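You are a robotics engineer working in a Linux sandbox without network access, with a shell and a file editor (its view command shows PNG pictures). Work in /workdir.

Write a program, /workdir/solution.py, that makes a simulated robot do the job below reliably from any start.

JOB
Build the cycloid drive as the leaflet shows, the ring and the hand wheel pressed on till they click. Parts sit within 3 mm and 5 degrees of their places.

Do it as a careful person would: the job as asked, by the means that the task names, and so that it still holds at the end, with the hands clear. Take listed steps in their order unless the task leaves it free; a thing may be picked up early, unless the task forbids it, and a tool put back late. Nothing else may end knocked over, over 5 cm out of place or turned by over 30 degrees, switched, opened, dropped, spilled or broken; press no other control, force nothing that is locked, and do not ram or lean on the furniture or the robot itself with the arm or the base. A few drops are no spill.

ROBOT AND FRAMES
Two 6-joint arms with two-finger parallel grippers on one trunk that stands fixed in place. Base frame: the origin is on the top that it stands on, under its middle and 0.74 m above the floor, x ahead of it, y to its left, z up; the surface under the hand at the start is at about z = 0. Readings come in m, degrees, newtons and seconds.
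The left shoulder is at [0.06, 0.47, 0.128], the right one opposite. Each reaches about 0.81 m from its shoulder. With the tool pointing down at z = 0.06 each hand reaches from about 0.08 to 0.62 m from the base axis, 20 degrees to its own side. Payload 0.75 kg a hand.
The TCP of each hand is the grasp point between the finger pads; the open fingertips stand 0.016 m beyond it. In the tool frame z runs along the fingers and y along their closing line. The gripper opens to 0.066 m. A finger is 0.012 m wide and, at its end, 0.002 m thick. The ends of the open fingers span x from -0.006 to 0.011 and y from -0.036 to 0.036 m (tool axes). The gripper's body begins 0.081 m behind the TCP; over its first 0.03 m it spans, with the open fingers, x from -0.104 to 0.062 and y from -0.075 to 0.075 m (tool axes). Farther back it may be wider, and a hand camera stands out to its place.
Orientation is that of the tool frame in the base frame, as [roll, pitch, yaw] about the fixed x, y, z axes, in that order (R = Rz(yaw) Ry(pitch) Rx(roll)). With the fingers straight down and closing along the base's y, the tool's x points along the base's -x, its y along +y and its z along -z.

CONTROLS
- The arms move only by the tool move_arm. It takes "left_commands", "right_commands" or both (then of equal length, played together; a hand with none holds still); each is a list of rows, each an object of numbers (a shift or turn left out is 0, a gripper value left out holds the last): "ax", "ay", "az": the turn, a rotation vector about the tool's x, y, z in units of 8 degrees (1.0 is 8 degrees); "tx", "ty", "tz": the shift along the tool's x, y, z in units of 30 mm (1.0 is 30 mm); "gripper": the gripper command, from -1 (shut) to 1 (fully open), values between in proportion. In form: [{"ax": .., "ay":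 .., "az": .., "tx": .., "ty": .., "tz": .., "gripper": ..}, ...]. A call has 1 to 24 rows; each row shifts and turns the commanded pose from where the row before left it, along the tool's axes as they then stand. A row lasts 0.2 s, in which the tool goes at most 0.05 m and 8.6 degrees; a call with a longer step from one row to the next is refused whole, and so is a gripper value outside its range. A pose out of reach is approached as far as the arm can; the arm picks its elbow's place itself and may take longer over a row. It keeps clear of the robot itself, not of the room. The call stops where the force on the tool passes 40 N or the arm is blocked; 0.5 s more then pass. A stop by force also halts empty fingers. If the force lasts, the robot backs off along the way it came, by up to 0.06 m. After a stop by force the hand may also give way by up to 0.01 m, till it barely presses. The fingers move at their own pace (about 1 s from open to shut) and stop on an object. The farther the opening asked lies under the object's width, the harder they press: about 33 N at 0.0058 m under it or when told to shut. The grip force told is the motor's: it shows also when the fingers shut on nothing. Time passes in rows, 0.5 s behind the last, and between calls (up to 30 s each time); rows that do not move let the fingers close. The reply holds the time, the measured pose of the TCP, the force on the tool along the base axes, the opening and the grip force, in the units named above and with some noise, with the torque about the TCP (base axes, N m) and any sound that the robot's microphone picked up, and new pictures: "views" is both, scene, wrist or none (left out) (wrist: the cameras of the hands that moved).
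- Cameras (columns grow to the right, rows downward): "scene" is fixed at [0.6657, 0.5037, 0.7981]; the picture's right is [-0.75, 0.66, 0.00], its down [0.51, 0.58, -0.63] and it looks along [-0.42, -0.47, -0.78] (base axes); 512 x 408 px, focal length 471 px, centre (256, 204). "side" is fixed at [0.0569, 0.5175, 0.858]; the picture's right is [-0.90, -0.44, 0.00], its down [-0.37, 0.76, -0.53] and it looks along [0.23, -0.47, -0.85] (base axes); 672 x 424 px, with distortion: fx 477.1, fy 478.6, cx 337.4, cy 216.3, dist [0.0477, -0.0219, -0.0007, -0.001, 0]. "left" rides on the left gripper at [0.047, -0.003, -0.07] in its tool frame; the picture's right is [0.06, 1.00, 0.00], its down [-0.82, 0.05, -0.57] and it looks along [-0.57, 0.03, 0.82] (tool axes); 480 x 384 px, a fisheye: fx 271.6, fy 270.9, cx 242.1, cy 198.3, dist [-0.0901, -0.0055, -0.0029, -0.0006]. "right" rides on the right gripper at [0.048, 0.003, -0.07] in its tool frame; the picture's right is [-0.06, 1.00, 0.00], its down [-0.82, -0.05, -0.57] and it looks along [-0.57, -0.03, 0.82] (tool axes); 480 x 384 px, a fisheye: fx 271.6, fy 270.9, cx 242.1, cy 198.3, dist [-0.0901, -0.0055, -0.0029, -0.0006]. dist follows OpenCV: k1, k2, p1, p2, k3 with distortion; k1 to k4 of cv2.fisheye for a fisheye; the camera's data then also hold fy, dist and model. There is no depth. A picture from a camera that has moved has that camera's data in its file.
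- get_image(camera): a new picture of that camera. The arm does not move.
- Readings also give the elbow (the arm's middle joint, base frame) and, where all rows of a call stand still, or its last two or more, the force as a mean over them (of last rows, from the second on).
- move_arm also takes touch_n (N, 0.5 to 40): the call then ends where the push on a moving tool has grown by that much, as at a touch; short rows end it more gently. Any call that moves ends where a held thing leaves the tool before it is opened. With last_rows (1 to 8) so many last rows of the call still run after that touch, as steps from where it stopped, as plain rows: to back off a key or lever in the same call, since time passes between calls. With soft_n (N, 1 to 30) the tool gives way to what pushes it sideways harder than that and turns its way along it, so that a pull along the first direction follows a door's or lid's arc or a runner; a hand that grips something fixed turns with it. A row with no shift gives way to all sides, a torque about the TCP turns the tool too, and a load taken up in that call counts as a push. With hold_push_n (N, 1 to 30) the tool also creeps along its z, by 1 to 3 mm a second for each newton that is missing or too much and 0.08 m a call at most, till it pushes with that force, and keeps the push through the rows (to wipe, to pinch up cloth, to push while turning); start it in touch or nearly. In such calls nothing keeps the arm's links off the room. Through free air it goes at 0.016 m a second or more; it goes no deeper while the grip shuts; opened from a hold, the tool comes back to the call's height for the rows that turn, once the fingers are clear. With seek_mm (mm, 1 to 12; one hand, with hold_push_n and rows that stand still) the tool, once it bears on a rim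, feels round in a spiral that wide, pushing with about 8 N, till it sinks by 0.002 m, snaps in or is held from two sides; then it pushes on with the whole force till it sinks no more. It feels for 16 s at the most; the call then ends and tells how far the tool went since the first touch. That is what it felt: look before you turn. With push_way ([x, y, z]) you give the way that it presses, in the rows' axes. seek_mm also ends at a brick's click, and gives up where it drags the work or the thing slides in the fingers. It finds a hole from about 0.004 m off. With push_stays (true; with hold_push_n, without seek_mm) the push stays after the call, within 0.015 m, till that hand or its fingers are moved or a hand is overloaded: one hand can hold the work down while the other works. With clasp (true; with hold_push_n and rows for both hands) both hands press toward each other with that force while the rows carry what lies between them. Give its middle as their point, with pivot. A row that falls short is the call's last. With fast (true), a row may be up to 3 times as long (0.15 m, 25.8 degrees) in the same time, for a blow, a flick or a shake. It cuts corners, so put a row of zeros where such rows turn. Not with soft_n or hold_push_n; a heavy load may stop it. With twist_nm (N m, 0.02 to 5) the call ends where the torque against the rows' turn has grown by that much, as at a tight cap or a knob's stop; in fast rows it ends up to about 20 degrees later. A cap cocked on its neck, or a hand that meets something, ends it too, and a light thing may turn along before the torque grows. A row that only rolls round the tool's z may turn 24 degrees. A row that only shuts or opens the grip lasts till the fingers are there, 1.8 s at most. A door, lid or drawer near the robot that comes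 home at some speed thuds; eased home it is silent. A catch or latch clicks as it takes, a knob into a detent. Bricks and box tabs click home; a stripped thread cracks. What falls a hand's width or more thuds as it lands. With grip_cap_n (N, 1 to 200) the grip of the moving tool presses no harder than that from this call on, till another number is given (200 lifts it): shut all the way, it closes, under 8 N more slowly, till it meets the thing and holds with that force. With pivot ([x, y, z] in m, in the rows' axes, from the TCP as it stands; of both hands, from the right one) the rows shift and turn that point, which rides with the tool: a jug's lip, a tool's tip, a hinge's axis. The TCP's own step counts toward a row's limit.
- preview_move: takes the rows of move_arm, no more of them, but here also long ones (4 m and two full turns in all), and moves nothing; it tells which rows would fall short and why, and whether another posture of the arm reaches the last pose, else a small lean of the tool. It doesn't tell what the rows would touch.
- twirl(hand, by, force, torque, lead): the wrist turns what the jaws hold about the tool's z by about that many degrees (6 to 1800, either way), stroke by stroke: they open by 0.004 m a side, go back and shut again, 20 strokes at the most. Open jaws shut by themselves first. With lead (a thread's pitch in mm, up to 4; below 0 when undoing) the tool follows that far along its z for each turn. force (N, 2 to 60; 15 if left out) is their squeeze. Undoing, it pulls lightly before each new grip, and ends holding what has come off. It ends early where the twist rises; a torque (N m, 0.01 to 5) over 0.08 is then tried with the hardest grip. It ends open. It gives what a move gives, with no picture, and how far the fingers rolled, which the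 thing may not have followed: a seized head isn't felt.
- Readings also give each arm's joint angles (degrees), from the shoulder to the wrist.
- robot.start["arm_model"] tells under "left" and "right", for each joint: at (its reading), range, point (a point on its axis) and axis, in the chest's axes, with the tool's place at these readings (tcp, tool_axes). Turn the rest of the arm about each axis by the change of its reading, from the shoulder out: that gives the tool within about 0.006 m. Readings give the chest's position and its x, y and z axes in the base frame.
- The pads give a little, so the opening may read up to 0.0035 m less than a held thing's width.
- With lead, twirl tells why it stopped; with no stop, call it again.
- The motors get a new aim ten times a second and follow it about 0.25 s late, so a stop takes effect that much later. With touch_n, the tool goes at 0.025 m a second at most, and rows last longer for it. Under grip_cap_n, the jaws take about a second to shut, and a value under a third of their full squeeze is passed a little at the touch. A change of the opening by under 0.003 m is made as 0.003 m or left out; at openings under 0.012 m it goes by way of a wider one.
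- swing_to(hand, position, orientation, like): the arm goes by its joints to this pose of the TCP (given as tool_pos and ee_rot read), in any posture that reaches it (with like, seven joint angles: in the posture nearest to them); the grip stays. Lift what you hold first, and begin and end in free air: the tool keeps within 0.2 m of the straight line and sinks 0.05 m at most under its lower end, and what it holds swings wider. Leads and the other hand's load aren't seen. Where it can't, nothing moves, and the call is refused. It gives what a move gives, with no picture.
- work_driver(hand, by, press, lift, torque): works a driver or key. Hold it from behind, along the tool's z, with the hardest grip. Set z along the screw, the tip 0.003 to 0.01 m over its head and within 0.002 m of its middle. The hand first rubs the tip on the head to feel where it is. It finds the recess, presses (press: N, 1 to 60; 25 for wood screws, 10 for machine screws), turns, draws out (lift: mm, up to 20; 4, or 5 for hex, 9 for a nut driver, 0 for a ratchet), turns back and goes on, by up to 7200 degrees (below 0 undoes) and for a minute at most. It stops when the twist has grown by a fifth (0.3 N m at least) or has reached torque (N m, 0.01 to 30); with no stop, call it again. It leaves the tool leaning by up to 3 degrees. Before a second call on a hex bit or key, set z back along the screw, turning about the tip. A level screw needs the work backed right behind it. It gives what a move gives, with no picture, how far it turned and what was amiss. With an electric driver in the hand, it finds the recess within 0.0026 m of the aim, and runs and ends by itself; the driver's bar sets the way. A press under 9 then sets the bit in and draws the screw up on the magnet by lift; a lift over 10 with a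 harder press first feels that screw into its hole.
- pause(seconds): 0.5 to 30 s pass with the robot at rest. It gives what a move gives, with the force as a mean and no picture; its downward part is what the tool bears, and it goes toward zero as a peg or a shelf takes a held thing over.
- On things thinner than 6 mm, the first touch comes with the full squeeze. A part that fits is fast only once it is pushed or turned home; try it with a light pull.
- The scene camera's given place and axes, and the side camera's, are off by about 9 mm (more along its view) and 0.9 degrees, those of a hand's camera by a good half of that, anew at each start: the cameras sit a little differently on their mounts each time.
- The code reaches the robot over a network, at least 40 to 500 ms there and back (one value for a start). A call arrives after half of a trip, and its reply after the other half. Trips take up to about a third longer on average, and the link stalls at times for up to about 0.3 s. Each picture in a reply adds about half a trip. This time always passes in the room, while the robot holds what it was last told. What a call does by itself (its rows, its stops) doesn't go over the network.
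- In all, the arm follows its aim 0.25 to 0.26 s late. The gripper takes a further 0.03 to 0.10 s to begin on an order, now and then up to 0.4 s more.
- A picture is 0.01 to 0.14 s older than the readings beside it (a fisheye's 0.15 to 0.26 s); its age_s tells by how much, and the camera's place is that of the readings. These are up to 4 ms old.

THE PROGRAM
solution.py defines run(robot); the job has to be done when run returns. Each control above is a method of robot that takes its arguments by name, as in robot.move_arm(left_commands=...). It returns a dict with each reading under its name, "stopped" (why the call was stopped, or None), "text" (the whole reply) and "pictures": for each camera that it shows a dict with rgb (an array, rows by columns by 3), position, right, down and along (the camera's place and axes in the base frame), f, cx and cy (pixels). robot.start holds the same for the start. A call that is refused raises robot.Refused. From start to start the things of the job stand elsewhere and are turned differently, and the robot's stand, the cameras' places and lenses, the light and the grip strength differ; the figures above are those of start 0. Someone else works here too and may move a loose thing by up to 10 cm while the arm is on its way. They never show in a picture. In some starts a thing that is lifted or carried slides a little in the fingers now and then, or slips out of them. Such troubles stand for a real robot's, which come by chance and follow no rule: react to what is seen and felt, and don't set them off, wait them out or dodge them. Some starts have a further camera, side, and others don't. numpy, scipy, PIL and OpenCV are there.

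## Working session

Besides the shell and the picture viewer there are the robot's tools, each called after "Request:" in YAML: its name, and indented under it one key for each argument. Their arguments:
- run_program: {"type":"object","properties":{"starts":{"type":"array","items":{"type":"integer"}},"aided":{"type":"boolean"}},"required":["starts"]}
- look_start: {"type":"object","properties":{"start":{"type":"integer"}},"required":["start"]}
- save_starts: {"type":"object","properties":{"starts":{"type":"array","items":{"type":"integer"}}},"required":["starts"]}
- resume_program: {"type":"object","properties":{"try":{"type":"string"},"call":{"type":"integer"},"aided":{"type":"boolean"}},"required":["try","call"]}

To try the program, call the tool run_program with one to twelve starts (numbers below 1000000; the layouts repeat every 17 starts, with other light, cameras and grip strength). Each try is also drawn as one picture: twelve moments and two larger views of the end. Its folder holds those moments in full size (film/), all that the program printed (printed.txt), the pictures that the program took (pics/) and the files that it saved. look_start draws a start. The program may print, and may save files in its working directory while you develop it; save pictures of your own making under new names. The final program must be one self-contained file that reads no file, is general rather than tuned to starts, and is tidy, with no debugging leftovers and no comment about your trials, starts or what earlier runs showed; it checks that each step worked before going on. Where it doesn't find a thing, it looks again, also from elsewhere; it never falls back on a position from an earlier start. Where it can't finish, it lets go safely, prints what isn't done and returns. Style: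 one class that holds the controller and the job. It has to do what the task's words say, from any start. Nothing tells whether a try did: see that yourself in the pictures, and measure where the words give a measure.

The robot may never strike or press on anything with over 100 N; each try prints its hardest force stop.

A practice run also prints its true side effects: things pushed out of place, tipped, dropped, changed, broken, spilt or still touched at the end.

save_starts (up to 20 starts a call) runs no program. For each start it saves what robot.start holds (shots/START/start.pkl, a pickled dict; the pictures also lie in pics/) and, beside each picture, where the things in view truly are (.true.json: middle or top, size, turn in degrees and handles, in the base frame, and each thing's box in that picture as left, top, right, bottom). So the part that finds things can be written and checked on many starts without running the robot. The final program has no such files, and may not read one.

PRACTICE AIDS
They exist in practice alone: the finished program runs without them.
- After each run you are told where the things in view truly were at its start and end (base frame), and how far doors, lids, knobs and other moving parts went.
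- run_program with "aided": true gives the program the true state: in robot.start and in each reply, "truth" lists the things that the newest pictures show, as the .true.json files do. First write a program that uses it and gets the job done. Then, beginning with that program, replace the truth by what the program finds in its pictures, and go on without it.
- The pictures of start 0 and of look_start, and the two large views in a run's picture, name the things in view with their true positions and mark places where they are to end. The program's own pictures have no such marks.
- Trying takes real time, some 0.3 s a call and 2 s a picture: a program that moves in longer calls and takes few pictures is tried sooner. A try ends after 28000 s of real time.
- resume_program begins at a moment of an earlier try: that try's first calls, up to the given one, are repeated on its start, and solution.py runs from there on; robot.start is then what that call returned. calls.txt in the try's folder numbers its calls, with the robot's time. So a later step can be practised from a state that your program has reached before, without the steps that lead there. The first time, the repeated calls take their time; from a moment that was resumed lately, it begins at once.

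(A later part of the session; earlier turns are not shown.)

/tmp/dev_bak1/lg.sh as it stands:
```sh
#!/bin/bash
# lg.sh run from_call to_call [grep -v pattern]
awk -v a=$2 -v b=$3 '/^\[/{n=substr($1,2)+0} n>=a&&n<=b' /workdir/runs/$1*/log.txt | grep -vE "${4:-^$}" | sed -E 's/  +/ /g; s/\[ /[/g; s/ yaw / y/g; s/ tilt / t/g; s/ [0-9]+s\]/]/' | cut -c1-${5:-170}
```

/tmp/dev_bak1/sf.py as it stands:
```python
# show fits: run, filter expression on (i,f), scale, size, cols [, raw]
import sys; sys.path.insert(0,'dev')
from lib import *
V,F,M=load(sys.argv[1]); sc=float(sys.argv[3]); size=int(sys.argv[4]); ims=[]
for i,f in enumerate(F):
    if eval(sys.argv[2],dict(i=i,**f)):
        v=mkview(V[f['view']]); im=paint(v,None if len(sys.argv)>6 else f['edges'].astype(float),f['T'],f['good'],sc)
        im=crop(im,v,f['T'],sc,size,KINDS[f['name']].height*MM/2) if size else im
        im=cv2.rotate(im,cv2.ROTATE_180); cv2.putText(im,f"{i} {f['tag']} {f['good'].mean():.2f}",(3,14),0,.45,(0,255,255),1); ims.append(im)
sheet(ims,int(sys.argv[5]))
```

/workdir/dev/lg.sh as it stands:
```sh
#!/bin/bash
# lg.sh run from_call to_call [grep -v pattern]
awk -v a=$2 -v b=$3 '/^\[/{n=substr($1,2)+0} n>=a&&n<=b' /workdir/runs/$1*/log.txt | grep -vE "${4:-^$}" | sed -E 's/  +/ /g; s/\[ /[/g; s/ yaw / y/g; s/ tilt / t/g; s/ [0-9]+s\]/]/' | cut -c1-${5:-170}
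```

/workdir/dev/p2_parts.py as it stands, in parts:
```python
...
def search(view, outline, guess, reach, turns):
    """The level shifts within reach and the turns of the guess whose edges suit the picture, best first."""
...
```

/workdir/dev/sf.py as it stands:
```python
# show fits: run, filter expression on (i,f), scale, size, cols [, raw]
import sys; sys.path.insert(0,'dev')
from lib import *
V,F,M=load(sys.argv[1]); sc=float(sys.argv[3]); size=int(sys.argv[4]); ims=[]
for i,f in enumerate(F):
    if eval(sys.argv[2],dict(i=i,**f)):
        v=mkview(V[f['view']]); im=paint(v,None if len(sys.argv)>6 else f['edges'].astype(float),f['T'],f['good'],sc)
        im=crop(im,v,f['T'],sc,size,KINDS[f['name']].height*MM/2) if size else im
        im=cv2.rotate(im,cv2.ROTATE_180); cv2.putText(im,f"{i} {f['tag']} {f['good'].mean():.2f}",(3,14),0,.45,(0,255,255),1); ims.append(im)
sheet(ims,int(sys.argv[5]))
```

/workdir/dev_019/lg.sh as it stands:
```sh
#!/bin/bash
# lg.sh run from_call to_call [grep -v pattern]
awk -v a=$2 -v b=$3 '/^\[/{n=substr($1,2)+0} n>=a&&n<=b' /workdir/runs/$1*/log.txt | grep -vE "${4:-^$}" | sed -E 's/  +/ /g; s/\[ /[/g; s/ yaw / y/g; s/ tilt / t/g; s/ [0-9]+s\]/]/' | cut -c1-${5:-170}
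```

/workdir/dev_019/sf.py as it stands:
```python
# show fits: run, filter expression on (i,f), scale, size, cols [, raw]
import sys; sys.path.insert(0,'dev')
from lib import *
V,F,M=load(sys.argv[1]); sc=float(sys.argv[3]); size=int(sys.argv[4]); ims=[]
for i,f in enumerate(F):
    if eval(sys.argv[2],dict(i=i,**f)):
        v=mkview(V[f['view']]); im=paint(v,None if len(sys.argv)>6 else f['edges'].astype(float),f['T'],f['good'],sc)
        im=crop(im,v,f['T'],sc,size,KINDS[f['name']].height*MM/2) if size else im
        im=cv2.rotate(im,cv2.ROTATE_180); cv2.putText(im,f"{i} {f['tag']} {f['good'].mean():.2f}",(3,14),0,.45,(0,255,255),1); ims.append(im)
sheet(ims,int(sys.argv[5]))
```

```bash
cd /workdir; python3 dev/sf.py 022_start143 "i in (150,)" 2 600 1; cp dev/g.png dev/g1.png; python3 dev/sf.py 023_start135 "i in (193,)" 2 600 1; cp dev/g.png dev/g2.png;  python3 dev/sf.py 023_start143 "i in (234,)" 2 600 1; python3 -c "
import cv2,numpy as np
cv2.imwrite('dev/g.png',np.hstack([cv2.imread('dev/%s.png'%n) for n in ('g1','g2','g')]))"; dev/lg.sh 022_start142 0 56 | head; dev/lg.sh 023_start143 925 940;  dev/lg.sh 023_start135 770 790; dev/lg.sh 022_start143 530 545
```

```text
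[2] MOUNT left 1.00
[4] MOUNT right 0.97
[50] fit#0 acc base v3 0.64/352 d [1.55 0.71 5.34 2.09 3.74 11.44] [232.3 2.3 5.3] y89.9 t4.3 TRUE [242. 17. 0.] y-170.0 t0
[54] fit#1 acc base v16 0.53/344 d [-1.09 7.14 -2.23 -1.9 -1.74 11.17] [241.5 30.6 -2.2] y100.7 t2.6 TRUE [242. 17. 0.] y-170.0 t0
[54] fit#2 acc base v16 0.95/345 d [1.04 -1.08 -2.34 -1.82 1.82 11.18] [241.4 30.5 -2.3] y-169.3 t2.6 TRUE [242. 17. 0.] y-170.0 t0
[926] settle True 2 [0.18 0.75 0.84] [0.06 0.34 0.12]
[933] fit#233 acc base v160 0.72/271 d [0.04 -0.16 -0.22 0.16 0.22 0.02] [299.7 90.5 -0.2] y-76.1 t0.3 TRUE [293. 90. 0.] y-76.0 t0
[936] fit#234 acc base v161 0.52/266 d [0.02 -0.24 -0.12 -0.05 0.2 -0.08] [299.5 90.5 -0.1] y-76.2 t0.2 TRUE [293. 90. 0.] y-76.0 t0
[936] TROUBLE the base is not where it was in ['finish', 'finish', 'true_cam', 'cam_turn']
[939] CHECKPOINT
[771] PECK {'kind': 'disc', 'leeway': 0.0005, 'arm': 'right', 'n': 3, 'r': -1.5, 't': 0.0, 'e0': [-4.65, -0.22, 0.7], 'e1': [-2.35, 0.53, -14.6], 'hs': [-14.6], 'swing': 
[784] settle True 12 [-1.7 -2.56 3.79] [0.27 -0.5 -0.06]
[785] fit#192 held disc v160 0.87/418 d [0.18 0.37 0.25 2.26 -1.77 -0.01] [372.8 41. 39.5] y12.7 t3.8 TRUE [365. 45. 35.] y-47.0 t4
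[785] fit#193 acc base v160 0.53/168 d [1.86 0.88 0.21 -0.22 0.05 -0.22] [374.9 45.7 0.2] y-107.2 t0.2 TRUE [367. 48. 0.] y-107.0 t0
[785] TROUBLE the base is not where it was in ['add_part', 'insert', 'thread', '<lambda>']
[787] SETDOWN disc
[788] fit#194 held disc v161 0.89/418 d [0.03 0.03 -0.15 0.09 -0.19 0.01] [367.2 31.7 81.4] y12.4 t4.0 TRUE [360. 36. 77.] y-47.0 t4
[530] fit#144 acc disc v116 0.86/475 d [-0.05 -0.2 0.71 0.01 0.09 -0. ] [179.6 39. 0.7] y-10.8 t0.1 TRUE [174. 38. 0.] y110.0 t0
[531] settle True 1 [0.07 0.14 -0.56] [0.04 -0.27 -0.13]
[532] lower hand push 5: [0.51 -0.07 -5.42] F [0.1, -0.2, -0.8] 
[534] settle True 2 [-0.88 -0.54 0.12] [-0.11 -0.38 0.01]
[535] fit#145 acc disc v117 0.82/444 d [-0.4 -0.51 0.73 -0.02 0.09 0.11] [179.1 38.6 0.7] y-10.7 t0.1 TRUE [173. 38. 0.] y110.0 t0
[537] fit#146 held disc v118 0.85/428 d [1.25 -0.01 0.06 -0.13 -0.14 0.39] [178.4 37.5 0.8] y-130.3 t0.2 TRUE [172. 37. 0.] y110.0 t0
[538] picked True 0.0433
[541] fit#147 held disc v119 0.88/429 d [0.05 -0.04 -0.03 0.05 -0.07 -0.01] [298.4 83.8 62.3] y-137.6 t0.3 TRUE [292. 83. 61.] y103.0 t0
[541] fit#148 acc base v119 0.62/170 d [0.4 -2.18 0.33 -0.05 -0.13 0.23] [295.4 88. 0.3] y-77.2 t0.1 TRUE [291. 88. 0.] y-77.0 t0
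[542] settle True 1 [-0.39 0.34 -1.45] [-0.18 0.49 0.15]
[543] fit#149 held disc v120 0.83/429 d [0.04 0.01 0.18 -0.03 -0.09 0.1 ] [295.9 85. 31.1] y-137.0 t0.7 TRUE [289. 84. 30.] y103.0 t0
[543] fit#150 acc base v120 0.49/216 d [-0.08 0.27 0.91 0.08 -0.01 0.13] [295.8 88.2 0.9] y-77.1 t0.1 TRUE [291. 88. 0.] y-77.0 t0
[543] TROUBLE the base is not where it was in ['add_part', 'insert', 'thread', '<lambda>']
[545] SETDOWN disc
```

View /workdir/dev/g.png

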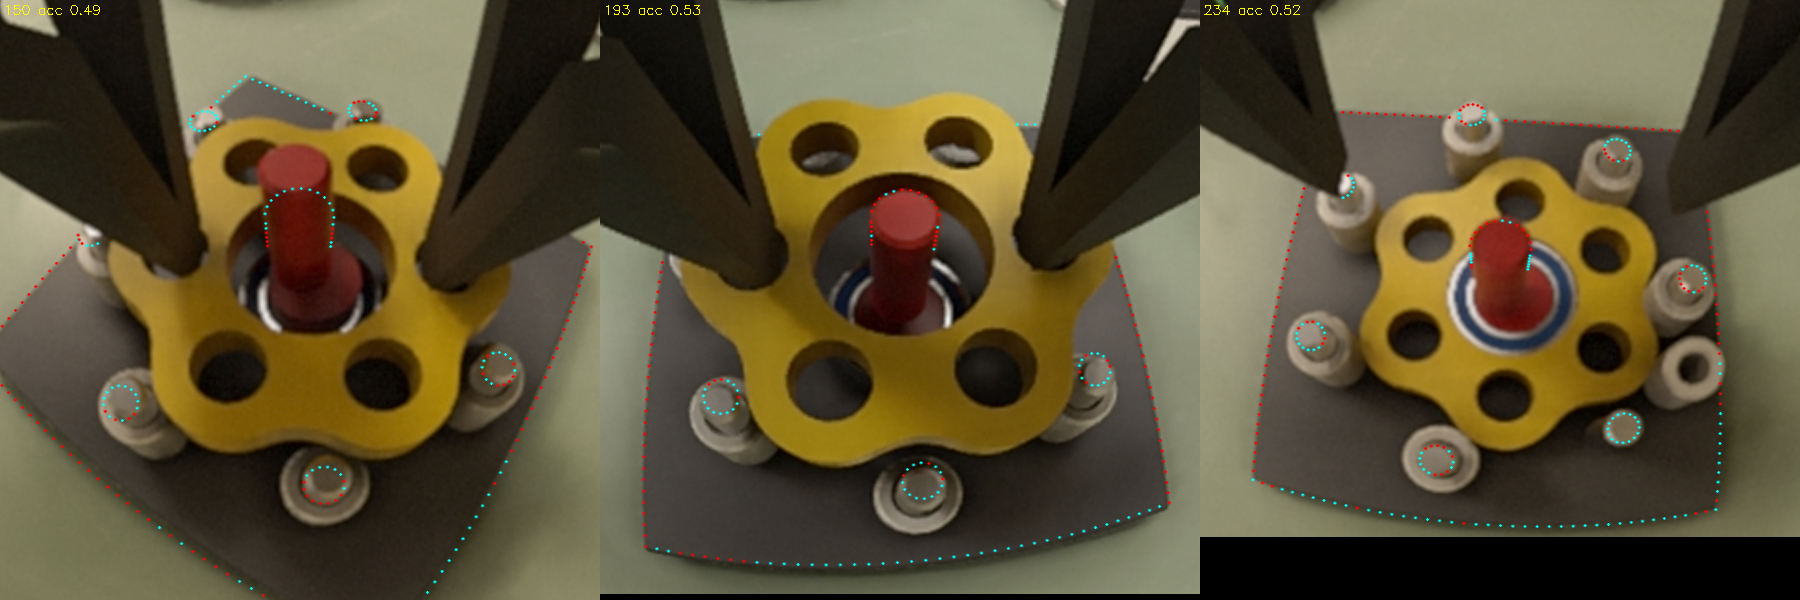

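```bash
cd /workdir; grep -E "DONE|TROUBLE|INSPECT|SET|EXAMINED|RESCUE|TEXT" runs/022_start143/log.txt | sed -E 's/  +/ /g; s/\[ /[/g; s/ yaw / y/g; s/ tilt / t/g; s/ [0-9]+s\]/]/' | cut -c1-150; echo;  grep -E "DONE|TROUBLE|INSPECT|SET|EXAMINED|RESCUE|TEXT" runs/023_start143/log.txt | sed -E 's/  +/ /g; s/\[ /[/g; s/ yaw / y/g; s/ tilt / t/g; s/ [0-9]+s\]/]/' | cut -c1-150 | head -50
```

```text
[125] INSPECT roller [0.2 -0.3 1. ] y-0.0 t0.2
[125] DONE roller False TRUE [331. 71. 10.] y-175.0 t0 cam TRUE [209. -281. 0.] y95.0 t0 base TRUE [291. 91. 0.] y-77.0 t0
[157] INSPECT roller [0. -0.1 1.1] y-0.0 t0.3
[157] DONE roller False TRUE [263. 125. 10.] y123.0 t0 cam TRUE [209. -281. 0.] y95.0 t0 base TRUE [291. 91. 0.] y-77.0 t0
[186] INSPECT roller [0.4 -0.1 1. ] y-0.0 t0.3
[186] DONE roller False TRUE [301. 46. 10.] y-12.0 t0 cam TRUE [209. -281. 0.] y95.0 t0 base TRUE [291. 90. 0.] y-77.0 t0
[217] INSPECT roller [0.6 -0.2 0.8] y0.0 t0.4
[217] DONE roller False TRUE [331. 110. 10.] y-2.0 t0 cam TRUE [209. -281. 0.] y95.0 t0 base TRUE [291. 90. 0.] y-77.0 t0
[247] INSPECT roller [0.2 0.5 0.9] y0.0 t0.4
[247] DONE roller False TRUE [300. 134. 10.] y21.0 t0 cam TRUE [209. -281. 0.] y95.0 t0 base TRUE [291. 90. 0.] y-77.0 t0
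[285] INSPECT roller [-0.4 -0.5 0.6] y-0.0 t0.3
[285] DONE roller False TRUE [246. 90. 10.] y-1.0 t0 cam TRUE [209. -281. 0.] y95.0 t0 base TRUE [291. 90. 0.] y-77.0 t0
[316] INSPECT roller [0.3 0.1 0.7] y-0.0 t0.1
[316] DONE roller False TRUE [263. 55. 10.] y-54.0 t0 cam TRUE [209. -281. 0.] y95.0 t0 base TRUE [291. 90. 0.] y-77.0 t0
[420] INSPECT cam [0.3 -0.3 -0. ] y-9.8 t0.5
[420] DONE cam False TRUE [291. 87. 10.] y-91.0 t0 cam TRUE [291. 87. 10.] y-91.0 t0 base TRUE [291. 91. 0.] y-77.0 t0
[453] INSPECT bearing [1. 0.1 -1.6] y-0.0 t0.3
[453] DONE bearing False TRUE [291. 87. 10.] y29.0 t0 cam TRUE [291. 87. 10.] y-89.0 t0 base TRUE [291. 91. 0.] y-77.0 t0
 TEXT 485 stopped in row 10 (left hand): the held thing left the tool; the commanded pose is now the measured one
[485] TROUBLE the left arm was stopped: stopped in row 10 (left hand): the held thing left the tool; the commanded pose is now the measured one in ['a
[499] EXAMINED ('[296.9 85.5 11. ] y49.2 t0.8', array([-0.01, 0.01, 1. ])) cpu 9 [([0.29, 0.085, 0.015], 0)]
[499] RESCUE cost 0.24910765987778627
[512] SETDOWN disc
 TEXT 524 taken
[524] SET [179.6 37.9 0. ] y-131.3 t0.0 TRUE [174. 38. 0.] y110.0 t0
[543] TROUBLE the base is not where it was in ['add_part', 'insert', 'thread', '<lambda>']
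[545] SETDOWN disc
 TEXT 556 taken
[556] SET [160.5 38.4 0. ] y-137.1 t0.0 TRUE [154. 38. 0.] y103.0 t0
[601] TROUBLE the base is not in sight in ['find_base']
[727] INSPECT disc [0.3 -0.2 0.6] y0.1 t0.3
[787] DONE disc False TRUE [292. 84. 10.] y103.0 t0 cam TRUE [292. 84. 10.] y-75.0 t0 base TRUE [291. 88. 0.] y-77.0 t0
 TEXT 812 taken
 TEXT 814 taken
 TEXT 821 taken
[826] INSPECT flange [-0.1 0.7 0.4] y-0.7 t0.0
[826] DONE flange False TRUE [284. 86. 11.] y-78.0 t0 cam TRUE [292. 84. 10.] y-74.0 t0 base TRUE [291. 88. 0.] y-77.0 t0
[857] INSPECT ring [-0. -0.2 2.1] y-0.5 t0.1
 TEXT 869 heard: snap
[875] INSPECT ring [-0.1 -0.1 1.2] y-0.1 t0.2
[875] DONE ring True TRUE [291. 88. 28.] y-129.0 t0 cam TRUE [292. 84. 10.] y-74.0 t0 base TRUE [291. 88. 0.] y-77.0 t0
 TEXT 904 taken
[909] INSPECT wheel [0.1 -0.1 0.3] y-0.3 t0.1
 TEXT 925 heard: snap
[930] INSPECT wheel [0.1 -0.3 -0. ] y-0.5 t0.1
[930] DONE wheel True TRUE [291. 88. 40.] y-167.0 t0 cam TRUE [292. 84. 10.] y-74.0 t0 base TRUE [291. 88. 0.] y-77.0 t0

 TEXT 127 taken
 TEXT 133 taken
[145] INSPECT roller [0.3 -0.2 1.1] y-0.0 t0.2
[145] DONE roller False TRUE [332. 71. 10.] y-175.0 t0 cam TRUE [209. -281. 0.] y95.0 t0 base TRUE [291. 91. 0.] y-77.0 t0
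 TEXT 174 taken
 TEXT 183 taken
[196] INSPECT roller [-0.2 -0.1 0.8] y-0.0 t0.2
[196] DONE roller False TRUE [262. 125. 10.] y123.0 t0 cam TRUE [209. -281. 0.] y95.0 t0 base TRUE [291. 91. 0.] y-77.0 t0
 TEXT 221 taken
 TEXT 227 taken
[245] INSPECT roller [0.3 -0.2 1. ] y-0.0 t0.2
[245] DONE roller False TRUE [301. 47. 10.] y-12.0 t0 cam TRUE [209. -281. 0.] y95.0 t0 base TRUE [291. 91. 0.] y-77.0 t0
 TEXT 269 taken
 TEXT 276 taken
[289] INSPECT roller [0.2 0. 0.9] y-0.0 t0.3
[289] DONE roller False TRUE [246. 90. 10.] y-12.0 t0 cam TRUE [209. -281. 0.] y95.0 t0 base TRUE [291. 91. 0.] y-77.0 t0
 TEXT 311 taken
 TEXT 320 taken
[332] INSPECT roller [0.2 0.6 0.8] y-0.0 t0.4
[332] DONE roller False TRUE [300. 135. 10.] y23.0 t0 cam TRUE [209. -281. 0.] y95.0 t0 base TRUE [291. 91. 0.] y-77.0 t0
 TEXT 362 taken
 TEXT 373 taken
[385] INSPECT roller [-0. -0.3 0.6] y-0.0 t0.1
[385] DONE roller False TRUE [331. 110. 10.] y9.0 t0 cam TRUE [209. -281. 0.] y95.0 t0 base TRUE [291. 91. 0.] y-77.0 t0
 TEXT 413 taken
 TEXT 424 taken
[437] INSPECT roller [-1.7 0.6 1.6] y0.0 t0.3
[437] DONE roller False TRUE [267. 53. 27.] y-60.0 t34 cam TRUE [209. -281. 0.] y95.0 t0 base TRUE [291. 90. 0.] y-77.0 t0
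 TEXT 467 taken
 TEXT 479 taken
 TEXT 490 taken
 TEXT 500 taken
 TEXT 511 taken
 TEXT 521 taken
[642] INSPECT cam [0.2 -0. 0.3] y-1.3 t0.1
[642] DONE cam False TRUE [292. 89. 10.] y-78.0 t0 cam TRUE [292. 89. 10.] y-78.0 t0 base TRUE [291. 92. 0.] y-76.0 t0
 TEXT 677 taken
 TEXT 688 taken
 TEXT 703 taken
 TEXT 721 taken
 TEXT 736 taken
 TEXT 746 taken
[763] INSPECT bearing [0.7 0.7 -2.4] y-0.0 t0.3
[763] DONE bearing False TRUE [291. 88. 10.] y20.0 t0 cam TRUE [292. 89. 10.] y-86.0 t0 base TRUE [291. 92. 0.] y-76.0 t0
 TEXT 805 taken
 TEXT 811 taken
 TEXT 817 taken
 TEXT 822 taken
 TEXT 828 taken
 TEXT 838 taken
```

```bash
cd /workdir; dev/lg.sh 023_start143 398 437 "acc base" 260; dev/lg.sh 022_start143 512 524 "settle"
```

```text
[398] settle True 3 [-0.3 0.9 -1.1] [0.16 -0.15 -0.02]
[399] fit#109 acc roller v88 0.79/47 d [0.14 -0.3 -0.04 0.03 0.03 -3.91] [417.9 34.3 -0. ] y-10.3 t0.0 TRUE [411. 34. 0.] y-37.0 t0
[401] fit#110 held roller v89 0.73/56 d [-0.04 0.22 0.13 0.25 -0.13 0. ] [418.1 34.8 1.6] y0.0 t0.3 TRUE [411. 34. 2.] y-37.0 t0
[402] picked True 0.0148
[405] fit#111 held roller v90 0.79/52 d [-0.77 -0.05 0.4 -0.11 -0.22 0. ] [267.5 55. 45.1] y-16.7 t4.4 TRUE [261. 55. 49.] y-54.0 t1
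[407] settle True 2 [1.32 -0.33 1.59] [-0.39 0.21 -0.14]
[408] fit#113 held roller v91 0.81/52 d [-0.13 -0. -0.06 -0.09 0. -0. ] [271.4 55. 43. ] y-16.7 t0.5 TRUE [266. 54. 46.] y-54.0 t4
[410] settle True 2 [-0.42 0.13 -0.89] [-0.05 0.17 -0.12]
[411] lower roller push 5: [0.53 -0.18 -5.24] F [0.2, 0.2, -0.6] 
 TEXT 413 taken
[413] PECK {'kind': 'roller', 'leeway': 0.00045000000000000004, 'arm': 'left', 'n': 0, 'r': -0.5, 't': 0.0, 'e0': [-0.81, -0.3, 2.11], 'e1': [0.03, -0.16, -5.24], 'hs': [-5.2], 'swing': 0.5, 'lean': 3, 'q': [-62.0, 23.0, 89.0, -2.0, 67.0, 146.0], 'c0': 'TRUE [
[414] settle True 1 [0.42 0.48 0.9 ] [-0.07 0.29 -0.08]
[415] fit#115 held roller v92 0.83/52 d [-0.05 0.01 -0.2 0.07 -0.15 0. ] [271. 54.7 42.1] y-16.7 t0.1 TRUE [266. 54. 45.] y-54.0 t4
[420] settle True 5 [0.01 -0.48 2.12] [-0.05 0.02 -0.1 ]
[422] lower roller push 5: [0.12 0.12 -5.58] F [0.2, -0.7, 1.0] 
 TEXT 424 taken
[424] PECK {'kind': 'roller', 'leeway': 0.00045000000000000004, 'arm': 'left', 'n': 1, 'r': 0.5, 't': 0.0, 'e0': [0.93, -0.22, 5.12], 'e1': [0.62, 0.12, -5.58], 'hs': [-5.6], 'swing': 0.1, 'lean': 3, 'q': [-62.0, 23.0, 89.0, -2.0, 67.0, 146.0], 'c0': 'TRUE [20
[425] settle True 1 [-0.04 0.49 2.09] [0.12 0.14 0.22]
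[426] fit#117 held roller v93 0.81/53 d [-0.03 0. -0.09 -0.01 -0.13 -0. ] [270.4 55.3 43.4] y-16.3 t0.1 TRUE [265. 54. 46.] y-54.0 t4
[429] settle True 3 [0.28 -0.16 0.03] [-0. 0.06 0.18]
[430] lower roller push 5: [0.35 -0.53 -6.47] F [-0.1, 0.5, 1.5] 
[432] lower roller push 3: [2.85 1.17 14.58] F [-2.1, 6.2, 15.6] 
[437] fit#120 insp roller v94 0.61/31 d [-1.7 0.55 1.59 -0.07 -0.27 -0. ] [268.8 56.1 12.8] y-16.7 t0.3 TRUE [267. 53. 27.] y-60.0 t34
[437] INSPECT roller [-1.7 0.6 1.6] y0.0 t0.3
[437] DONE roller False TRUE [267. 53. 27.] y-60.0 t34 cam TRUE [209. -281. 0.] y95.0 t0 base TRUE [291. 90. 0.] y-77.0 t0
[437] CHECKPOINT
[437] PICK cam right cost 5.8 [215.3 -283.7 0. ] y92.2 t0.0 lean 21 to [298. 91. 11.]
[512] picked True 0.0441
[512] SETDOWN disc
[513] fit#142 held disc v114 0.92/427 d [0.05 -0.07 -0.2 -0.57 -0.26 -0.01] [298.6 84.6 53.2] y48.4 t0.7 TRUE [291. 84. 52.] y-71.0 t1
[519] lower disc push 4: [1.83 -1.11 0.96] F [-1.2, 0.5, 2.3] 
 TEXT 524 taken
[524] SET [179.6 37.9 0. ] y-131.3 t0.0 TRUE [174. 38. 0.] y110.0 t0
[524] PICK disc left cost 0.6 [179.6 37.9 0. ] y-131.3 t0.0 lean 0 to [298. 85. 10.]
```

```bash
cd /workdir; python3 dev/sf.py 023_start143 "i in (113,115,117,118,119,120)" 3 500 3; grep -h "lower roller push 3" runs/02[123]*/log.txt runs/01[89]*/log.txt | sed -E 's/.*\[ *(\S+) +(\S+) +(\S+) *\] F.*/\3/' | sort -n | awk '{a[NR]=$1} END{print NR; for(i=1;i<=NR;i++) if(i<4||i>NR-14) printf "%s ",a[i]; print ""}'; for k in cam bearing disc ring; do echo $k; grep -h "lower $k push 3" runs/02[123]*/log.txt runs/01[89]*/log.txt | sed -E 's/.*\[ *(\S+) +(\S+) +(\S+) *\] F.*/\3/' | sort -n | tr '\n' ' '; echo; done
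```

```text
364
-3.41 -1.19 -1.09 2.24 2.33 2.57 2.83 2.89 2.9 2.92 6.44 14.41 14.58 15.86 17.08 17.35 18.03 
cam
-0.44 -0.42 -0.3 -0.24 -0.23 -0.21 -0.17 -0.06 0.01 0.02 0.09 0.1 0.11 0.13 0.16 0.19 0.22 0.24 0.24 0.34 0.43 0.49 0.5 0.5 0.6 0.66 0.73 0.75 0.78 0.8 0.84 0.92 1.15 1.19 1.43 1.45 1.73 1.83 1.94 1.96 2.23 2.86 3.61 4.34 7.22 9.26 10.28 
bearing
-1.78 -1.68 -1.57 -1.49 -1.42 -1.26 -1.26 -1.25 -1.12 -1.12 -1.1 -1.1 -1.1 -1.01 -0.96 -0.95 -0.91 -0.9 -0.9 -0.82 -0.79 -0.76 -0.73 -0.7 -0.66 -0.64 -0.62 -0.61 -0.56 -0.54 -0.49 -0.39 -0.35 -0.33 -0.31 -0.29 -0.23 -0.13 -0.01 0.02 0.13 0.4 0.48 2.34 2.53 2.87 3.75 4.1 6.02 
disc
-3.96 -0.24 -0.23 -0.22 -0.21 -0.19 -0.12 -0.1 -0.06 -0.05 -0.05 -0.02 -0.01 0.11 0.13 0.13 0.16 0.16 0.2 0.3 0.31 0.42 0.47 0.49 0.55 0.56 0.64 0.7 0.7 0.7 0.73 0.81 0.88 0.89 0.94 0.96 1.03 1.04 1.15 1.25 1.33 1.48 1.63 3.18 
ring
0.66 0.98 0.99 1.01 1.03 1.12 1.19 1.22 1.22 1.45 1.49 1.55 1.59 1.6 1.61 1.62 1.71 1.75 1.81 1.81 1.91 1.98 2.01 2.04 2.13 2.15 2.18 2.19 2.21 2.24 2.32 2.38 2.39 
```

View /workdir/dev/g.png

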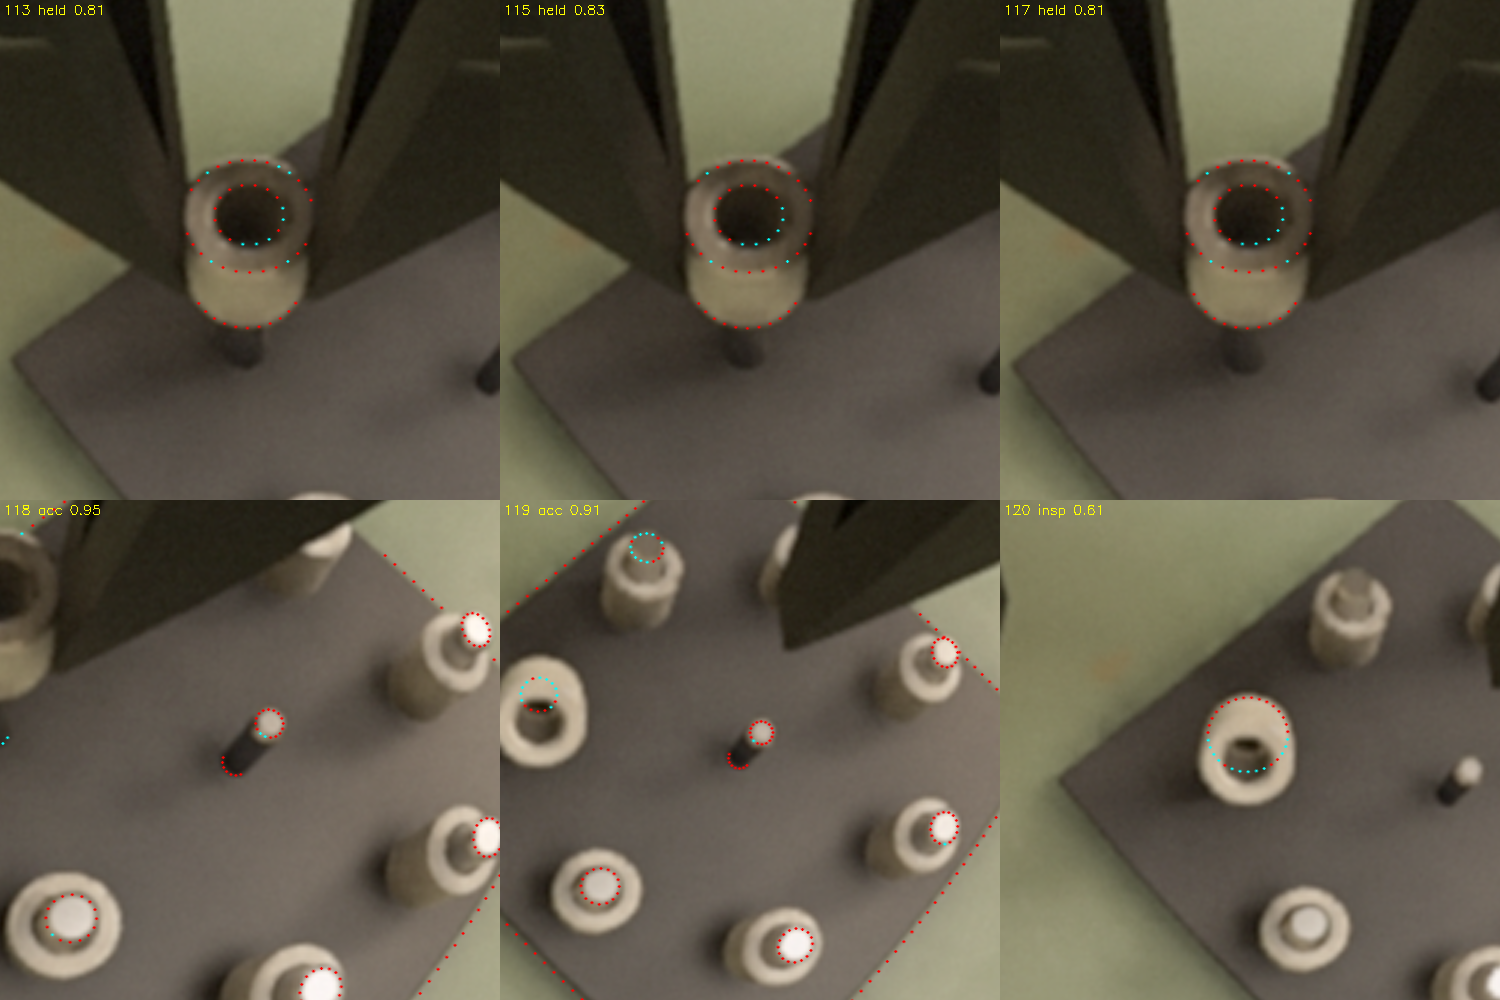

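```bash
cd /workdir; cat > dev/t11.py <<'E'
import glob,re,sys,collections,numpy as np
rows=collections.defaultdict(list)
for f in sorted(glob.glob('runs/0[12]*/log.txt')):
    if f[5:8]<'018': continue
    L=open(f).read().split('\n')
    for i,l in enumerate(L):
        m=re.search(r'lower (\w+) push 3: \[ *(\S+) +(\S+) +(\S+?) *\] F',l)
        if m and float(m.group(4))>3.5:
            print(f[5:17],l[:90]); 
            for k in L[i-3:i]:
                if 'lower' in k: print('      <',re.sub(' +',' ',k)[:100])
            n=0
            for k in L[i+1:i+60]:
                if 'insp' in k or 'TROUBLE' in k: print('      ',re.sub(' +',' ',k)[:190]); n+=1
                if 'DONE' in k or 'TROUBLE' in k or n>1: break
E
python3 dev/t11.py; python3 dev/insp.py 022 2>&1 | tail -30; cat dev/insp.py
```

```text
018_start107 [210 383s]   lower roller push 3: [ 1.33 -0.68 15.86] F [-3.5, 7.3, 6.0] 
      < [207 376s] lower roller push 5: [ 0.78 0.38 -1.57] F [-1.0, 1.8, 3.8] 
      < [208 378s] lower roller push 8: [ 1.06 -0.54 -2.68] F [-1.8, 4.4, 4.7] 
       [214 389s] fit#54 insp roller v58 0.79/39 d [-0.01 -0.24 0.53 0.17 -0.12 -0. ] [184.5 47.2 11.7] yaw -4.3 tilt 0.1 TRUE [178. 51. 10.] yaw 97.0 tilt 0
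018_start111 [189 344s]   lower roller push 3: [ 0.31 -0.12 14.41] F [-0.9, 4.9, 7.2] 
      < [187 340s] lower roller push 5: [ 0.19 -0.07 -3.33] F [-1.2, 0.7, 0.1] 
       [193 351s] fit#46 insp roller v51 0.86/36 d [ 0.17 0.01 0.75 0.11 0. -0. ] [174.6 -6. 10.7] yaw -21.2 tilt 0.3 TRUE [173. -4. 10.] yaw -162.0 tilt 0
019_start102 [440 787s]   lower bearing push 3: [ 1.92 -0.71  3.75] F [-0.1, -1.5, 2.4] 
      < [437 780s] lower bearing push 5: [ 2.16 -0.53 -1.85] F [0.8, 2.7, 4.4] 
      < [438 783s] lower bearing push 8: [ 2.45 -1.16 -3.77] F [1.3, 0.4, 6.0] 
       [445 794s] fit#118 insp bearing v98 0.78/83 d [ 1.93 0.43 2.06 -0.15 0.58 -0. ] [285. -18.8 12.4] yaw 29.4 tilt 0.5 TRUE [286. -20. 12.] yaw 123.0 tilt 18
019_start105 [371 653s]   lower cam push 3: [ 2.62 -1.29  7.22] F [-3.6, 3.2, 5.7] 
      < [369 649s] lower cam push 5: [-0.63 0.04 -7.72] F [2.1, -3.0, -0.7] 
       [376 660s] fit#105 insp cam v91 1.00/61 d [ 0.42 -0.17 0.16 0.2 -0.3 0.92] [358.8 25.3 11.1] yaw 151.0 tilt 0.4 TRUE [359. 30. 10.] yaw 151.0 tilt 0
019_start118 [118 226s]   lower roller push 3: [ 0.52  0.32 18.03] F [-6.1, 8.3, 11.2] 
      < [115 219s] lower roller push 5: [ 0.78 0.13 -0.58] F [-1.3, 3.3, 5.6] 
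      < [116 222s] lower roller push 8: [ 0.76 0.46 -5.44] F [1.6, -0.6, 2.9] 
       [123 233s] fit#25 insp roller v36 0.78/40 d [-0.78 -0.12 0.63 -0. -0.27 -0. ] [335.2 72.2 10.5] yaw -16.8 tilt 0.3 TRUE [330. 77. 10.] yaw 107.0 tilt 0
019_start118 [438 764s]   lower cam push 3: [3.33 0.12 9.26] F [-0.7, -3.4, 8.7] 
      < [435 757s] lower cam push 5: [1.36 0.19 0.22] F [-2.2, -2.9, -0.2] 
      < [436 760s] lower cam push 8: [ 2.28 -0.07 -6.1 ] F [1.8, 2.8, -0.3] 
       [443 771s] fit#119 insp cam v102 0.90/97 d [ 0.12 0.01 0.03 -0.11 0.17 0.77] [375. 47.3 10.6] yaw -105.9 tilt 0.3 TRUE [369. 51. 10.] yaw -105.0 tilt 0
019_start123 [156 305s]   lower roller push 3: [ 1.39  1.28 17.08] F [-3.3, 7.9, 2.7] 
      < [154 301s] lower roller push 5: [ 0.13 -0.05 -3.51] F [-0.8, 3.4, -0.9] 
       [161 313s] fit#36 insp roller v43 0.85/39 d [ 0.19 0.05 0.6 0.02 0.27 -0. ] [331.4 -6.7 10.8] yaw 7.6 tilt 0.3 TRUE [326. -4. 10.] yaw 171.0 tilt 0
020_start121 [127 940s]   lower roller push 3: [ 1.09  0.32 11.96] F [-5.9, 7.3, 1.4] 
      < [124 931s] lower roller push 5: [ 1.78 0.54 -0.22] F [-2.7, 2.6, -1.3] 
      < [125 935s] lower roller push 8: [ 1.18 0.63 -5.69] F [-0.4, 1.7, -1.2] 
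       [132 948s] fit#18 insp roller v31 0.84/37 d [-0.29 0.11 0.93 -0.12 -0.07 0. ] [424.3 0.7 10.7] yaw -136.5 tilt 0.1 TRUE [422. 2. 10.] yaw -16.0 tilt 0
021_start126 [781 1455s]   lower bearing push 3: [2.89 0.18 4.1 ] F [1.7, 3.5, 5.7] 
      < [779 1450s] lower bearing push 5: [ 1.9 0.47 -2.2 ] F [-0.9, 0.2, 1.2] 
       [786 1462s] fit#152 insp bearing v193 0.96/94 d [-1.18 -2.38 2.46 0.47 -0.32 0. ] [298.4 89.9 12.6] yaw -166.7 tilt 0.5 TRUE [292. 89. 9.] yaw 45.0 tilt 19
       [790 1470s] fit#154 insp bearing v194 0.28/87 d [-0.09 -1.77 2.02 0.03 -0.1 0. ] [297.8 88.9 11.6] yaw -166.7 tilt 0.3 TRUE [292. 89. 9.] yaw 45.0 tilt 19
021_start130 [788 1654s]   lower bearing push 3: [ 2.89 -1.46  6.02] F [0.3, -2.8, 9.0] 
      < [786 1649s] lower bearing push 5: [ 2.07 -0.85 -2.4 ] F [2.4, 2.0, 7.3] 
       [793 1662s] fit#163 insp bearing v179 0.80/85 d [ 1.4 2.39 2.1 -0.48 0.71 -0. ] [335.7 -87.8 12.6] yaw -9.1 tilt 0.8 TRUE [334. -87. 10.] yaw -27.0 tilt 21
       [796 1670s] fit#165 insp bearing v180 0.50/84 d [ 2.22 2.37 1.5 -0.42 0.35 0. ] [336.3 -88.1 12.1] yaw -9.1 tilt 0.8 TRUE [334. -87. 10.] yaw -27.0 tilt 21
022_start143 [415 746s]   lower cam push 3: [ 1.15  0.79 10.28] F [-1.8, -5.8, 8.4] 
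      < [411 737s] lower cam push 5: [1.49 0.24 1.15] F [0.2, -1.0, 4.1] 
      < [413 741s] lower cam push 8: [ 0.19 0.26 -5.96] F [-1.9, -1.2, -0.9] 
       [420 753s] fit#113 insp cam v92 0.98/95 d [ 0.31 -0.33 -0.01 -0.51 0.07 -9.77] [297.1 88.8 10.4] yaw -86.7 tilt 0.4 TRUE [291. 87. 10.] yaw -91.0 tilt 0
023_start134 [372 633s]   lower roller push 3: [1.29 0.28 6.44] F [-2.1, 2.7, 2.9] 
      < [367 621s] lower roller push 5: [ 2.39 -0.31 1.5 ] F [0.8, -1.0, 6.6] 
      < [369 626s] lower roller push 8: [ 0.67 0.2 -7.75] F [1.8, -1.6, -0.9] 
       [377 639s] fit#104 insp roller v86 0.86/36 d [ 0.23 -0.25 0.75 0.09 0.04 0. ] [430.8 -41.3 10.6] yaw 100.9 tilt 0.1 TRUE [433. -44. 10.] yaw -113.0 tilt 0
023_start136 [278 498s]   lower roller push 3: [ 3.54 -1.42 17.35] F [0.2, -0.2, 9.7] 
      < [276 493s] lower roller push 5: [-0.2 -0.35 -5.89] F [1.8, -3.8, 0.1] 
       [283 505s] fit#74 insp roller v67 0.21/39 d [-0.11 -0.36 -0.29 0.06 -0.04 0. ] [273.3 -57.6 10.7] yaw -1.2 tilt 0.2 TRUE [280. -89. 10.] yaw -157.0 tilt 180
       [287 514s] fit#76 insp roller v68 0.11/35 d [-0.15 0.17 -0.23 -0.03 0. -0. ] [273.2 -57.4 9.8] yaw -1.1 tilt 0.2 TRUE [280. -89. 10.] yaw -157.0 tilt 180
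023_start143 [432 728s]   lower roller push 3: [ 2.85  1.17 14.58] F [-2.1, 6.2, 15.6] 
      < [430 723s] lower roller push 5: [ 0.35 -0.53 -6.47] F [-0.1, 0.5, 1.5] 
       [437 734s] fit#120 insp roller v94 0.61/31 d [-1.7 0.55 1.59 -0.07 -0.27 -0. ] [268.8 56.1 12.8] yaw -16.7 tilt 0.3 TRUE [267. 53. 27.] yaw -60.0 tilt 34
023_start143 [637 1091s]   lower cam push 3: [-0.08 -1.17  3.61] F [-4.1, -4.3, -2.6] 
      < [634 1083s] lower cam push 5: [-0.42 -0.83 0.76] F [-1.2, -2.4, -0.8] 
      < [635 1086s] lower cam push 8: [ -0.99 -0.61 -10.69] F [-0.6, 0.5, 0.0] 
       [642 1099s] fit#166 insp cam v119 0.96/99 d [ 0.19 -0.01 0.33 -0.09 -0.05 -1.27] [298.6 91.3 10.3] yaw -77.7 tilt 0.2 TRUE [292. 89. 10.] yaw -78.0 tilt 0
023_start144 [471 850s]   lower cam push 3: [ 0.74 -0.21  4.34] F [-0.2, -6.2, 0.3] 
      < [467 839s] lower cam push 5: [0.39 0.05 1.17] F [-0.4, 0.0, 0.8] 
      < [469 845s] lower cam push 8: [ 1.08 -0.26 -7.31] F [1.4, 5.5, 0.4] 
       [476 857s] fit#135 insp cam v102 0.92/91 d [ 0.08 -0.06 0.22 -0.46 0.16 -3.68] [134.5 157.7 10.3] yaw 172.6 tilt 0.6 TRUE [135. 159. 10.] yaw 168.0 tilt 0
roller 84 min [ 0.   0.5  0.   0.1 72. ] med [ 0.4  0.7  0.   0.2 79. ] max [  1.1   1.1   0.    0.5 100. ]
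cam 12 min [ 0.1 -0.  -9.8  0.1 73. ] med [ 0.3  0.2 -0.4  0.3 91. ] max [  0.5   0.5   3.2   0.6 100. ]
bearing 12 min [ 0.2 -2.6 -0.   0.  75. ] med [ 0.8 -1.3  0.   0.2 89.5] max [ 1.2  2.  -0.   0.6 99. ]
disc 12 min [ 0.  -0.5 -0.6  0.  86. ] med [ 0.7  0.2  0.1  0.2 92.5] max [ 1.3  1.1  4.1  0.4 96. ]
flange 12 min [ 0.  -0.5 -1.1  0.  65. ] med [ 0.3  0.2 -0.1  0.5 78. ] max [ 0.8  0.8  2.8  1.3 87. ]
ring 12 min [ 0.2  1.4 -0.5  0.1 84. ] med [ 0.2  1.6  0.   0.2 90.5] max [ 0.4  2.1  0.1  0.3 94. ]
ring* 12 min [ 0.   0.6 -0.2  0.2 85. ] med [ 0.1  0.8  0.   0.3 87. ] max [ 0.2  1.5  0.4  0.5 91. ]
wheel 12 min [ 0.1 -0.7 -3.8  0.1 57. ] med [ 0.3  0.3  0.1  0.2 71. ] max [ 0.6  0.8  3.4  0.5 85. ]
wheel* 12 min [ 0.  -0.2 -3.7  0.1 52. ] med [ 0.3  0.  -0.1  0.2 75. ] max [ 0.4  0.2  3.8  0.5 84. ]
import re,glob,sys,numpy as np,collections
np.set_printoptions(precision=1,suppress=True,linewidth=200)
vec=lambda s:np.array(s.split(),float); S=collections.defaultdict(list); N=collections.Counter()
for pat in sys.argv[1:]:
  for run in sorted(glob.glob(f'runs/{pat}_start*')):
    L=open(run+'/log.txt').read().split('\n')
    for i,l in enumerate(L):
        m=re.search(r'INSPECT (\w+) (None|\[([^]]*)\] yaw (\S+) tilt (\S+))',l)
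        if m:
            sh=re.search(r' (\d\.\d\d)/',L[i-1]); k=m.group(1)+('*' if 'DONE' in L[i+1] and 'True' in L[i+1] else '')
            if m.group(2)=='None': N[k]+=1; print(run[-3:],k,'None',sh and sh.group(1),L[i+1][:100])
            else: e=vec(m.group(3)); S[k].append((np.hypot(*e[:2]),e[2],float(m.group(4)),float(m.group(5)),100*float(sh.group(1))))
for k,v in S.items():
    a=np.array(v); print(k,len(a),'min',a.min(0),'med',np.median(a,0),'max',a.max(0))
```

```bash
cd /workdir; cat > dev/t12.py <<'E'
import glob,re,collections,numpy as np
S=collections.defaultdict(list)
for f in sorted(glob.glob('runs/02[123]*/log.txt')+glob.glob('runs/01[89]*/log.txt')):
    seq=[(m.group(1),int(m.group(2)),float(m.group(3))) for m in re.finditer(r'lower (\w+) push (\d): \[ *\S+ +\S+ +(\S+?) *\] F',open(f).read())]
    for k,p,h in seq:
        if p in (5,8) and k!='hand': S[k,p].append(h)
edges=[-99,-9,-8,-7,-6,-5,-4.5,-4,-3.5,-3,-2.5,-2,-1.5,-1,0,99]
print(' '*14,edges[1:])
for k in sorted(S): print('%-14s'%str(k[0]+str(k[1])),' '.join('%4d'%n for n in np.histogram(S[k],edges)[0]))
E
python3 dev/t12.py; python3 dev/t9.py 023
```

```text
               [-9, -8, -7, -6, -5, -4.5, -4, -3.5, -3, -2.5, -2, -1.5, -1, 0, 99]
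bearing5          3    0   14   21   44   21    8    4    2    2    6   14   24   15    1
bearing8          1    0    1    2    2    0    0    2    1    3    2   14   18    8    0
cam5              0    0    8    5   28   11    9    4    3    3    3    1    0    7   62
cam8              2    2    2    3    1    1    0    0    0    1    0    0    0    5   53
disc5             2    6   15   26   42   20    7   11    8    1    2    5    5   19   31
disc8             1    4    2    3    3    0    1    0    1    2    1    2    3   13   24
flange5           0    2    9   12   19   10    7    4    1    2    0    1    7    6    2
flange8           1    0    1    0    0    0    0    0    0    0    1    2    4    5    2
ring5             0    0    0    2   24   12    5    4    3    2    0    0    0    8   57
ring8             0    0    0    3    5    1    0    0    0    0    0    0    0    6   50
roller5           1    5   15   53  133   86   59   26   15    7   10   24   15   34    9
roller8          12   10   18    9    3    3    0    1    0    3    3    4    3    7    6
wheel5            0    1    6   15   13   11    4    1    5    6    9   15   15   17   10
wheel8            1    0    3    1    0    0    1    1    1    1    3   16   16   10    3
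434
roller   r-1.5 17/17/17 | r-1.0 19/20/20 | r-0.5 27/29/29 | r+0.0 18/22/22 | r+0.5 16/20/24 || t-0.5 26/27 | t+0.0 73/75 | t+0.5 9/10
cam      r-1.5  8/ 8/ 8 | r-1.0  7/ 7/ 8 | r-0.5 10/11/11 | r+0.0  8/10/13 | r+0.5  2/ 3/ 8 || t-0.5 3/5 | t+0.0 21/27 | t+0.5 15/16
bearing  r-1.5  9/12/12 | r-1.0  7/ 9/10 | r-0.5  6/ 7/ 9 | r+0.0  7/ 9/11 | r+0.5  0/ 2/ 6 || t-0.5 9/12 | t+0.0 26/30 | t+0.5 4/6
disc     r-1.5 12/15/15 | r-1.0 16/17/18 | r-0.5 16/16/18 | r+0.0  8/ 8/13 | r+0.5 10/12/18 || t-0.5 12/14 | t+0.0 47/55 | t+0.5 9/13
flange   r-1.5 10/11/11 | r-1.0  4/ 4/ 4 | r-0.5  5/ 5/ 6 | r+0.0  7/ 7/ 7 | r+0.5  7/ 7/ 8 || t-0.5 9/10 | t+0.0 18/18 | t+0.5 7/8
ring     r-1.5  8/ 8/ 8 | r-1.0  4/ 4/ 4 | r-0.5  8/ 9/10 | r+0.0  5/ 5/ 7 | r+0.5  2/ 2/ 7 || t-0.5 3/6 | t+0.0 20/23 | t+0.5 5/7
wheel    r-1.5  9/ 9/10 | r-1.0 10/14/16 | r-0.5 10/11/15 | r+0.0  7/ 8/ 9 | r+0.5  9/ 9/22 || t-0.5 9/14 | t+0.0 30/39 | t+0.5 12/19
None     r-1.5 73/80/81 | r-1.0 67/75/80 | r-0.5 82/88/98 | r+0.0 60/69/82 | r+0.5 46/55/93 || t-0.5 71/88 | t+0.0 235/267 | t+0.5 61/79
left r-1.5 1.00 | r-1.0 1.00 | r-0.5 0.94 | r+0.0 0.88 | r+0.5 0.62 t-0.5 0.79 | t+0.0 0.93 | t+0.5 0.82
right r-1.5 0.98 | r-1.0 0.89 | r-0.5 0.85 | r+0.0 0.82 | r+0.5 0.57 t-0.5 0.81 | t+0.0 0.83 | t+0.5 0.75
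flange first 33 cam rms 0.7 mean -0.2
flange second 1 cam rms 3.0 mean -3.0
flange fail 2 cam rms 0.7 mean 0.5
wheel first 45 cam rms 0.9 mean -0.4
wheel second 6 cam rms 2.2 mean -1.3
wheel fail 21 cam rms 0.8 mean 0.3
134 right 1 x(0.5,0.0)+0 S(-0.5,0.5)+1 F(-0.5,0.5)+0 F(0.0,0.5)+0 F(-0.5,0.0)+1 F(-1.0,0.0)-1 F(-1.0,0.5)+1 F(-0.5,-0.5)+2 F(-0.5,0.0)+0 F(0.5,0.0)+0 F(-1.0,-0.5)+1 x(-1.0,0.5)+0
135 right 18 x(0.5,-0.5)+0 x(-1.0,0.5)s2+2 S(-1.0,0.5)-4 F(0.0,0.0)-1 x(0.5,0.0)+0 x(0.5,0.0)+0 F(-1.5,0.5)-2 x(0.5,0.5)+1 F(0.5,0.0)-2 F(0.5,-0.5)+0 F(0.5,0.0)+0 F(-1.5,0.0)-1
136 right 0 F(0.0,0.5)+0 F(-1.5,0.0)-1 F(-1.5,0.0)+0 F(-1.0,0.0)-1 F(-1.0,0.0)-1 x(0.5,0.5)+1 F(-1.0,0.0)-1 F(0.0,-0.5)-1 F(0.5,0.0)+0 F(-0.5,0.0)+0 x(0.5,0.5)+0 F(0.5,-0.5)-1
138 right 6 x(0.5,-0.5)+0 x(0.5,0.0)+0 x(0.0,0.0)+0 F(-1.5,0.0)-1 F(-0.5,0.0)+0 x(0.5,0.5)+1 F(-0.5,-0.5)+0 F(-1.5,0.0)-2 F(-1.5,0.0)+0 F(-1.0,0.0)-1 F(-0.5,0.0)+0 S(-1.0,0.0)s8+0
140 right 2 F(-1.0,0.0)+0 F(0.5,-0.5)+0 F(0.0,0.0)+0 F(0.5,0.5)+0 S(-1.0,0.5)-3 F(-1.0,-0.5)-1 x(0.5,-0.5)+1 S(-1.0,0.5)-2 F(0.0,0.0)s4-1 x(-0.5,0.0)+0 x(-0.5,0.0)+2 S(0.0,0.0)+0
141 right 8 F(-0.5,0.0)-1 x(-1.5,-0.5)-1 x(0.5,0.0)+0 F(-1.5,-0.5)+0 F(-1.0,0.5)-1 x(-0.5,0.5)+0 F(-1.5,0.0)-2 x(-0.5,-0.5)+0 F(0.5,0.0)+0 x(0.5,0.0)+0 F(-0.5,0.5)-1 F(0.0,0.0)+0
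```

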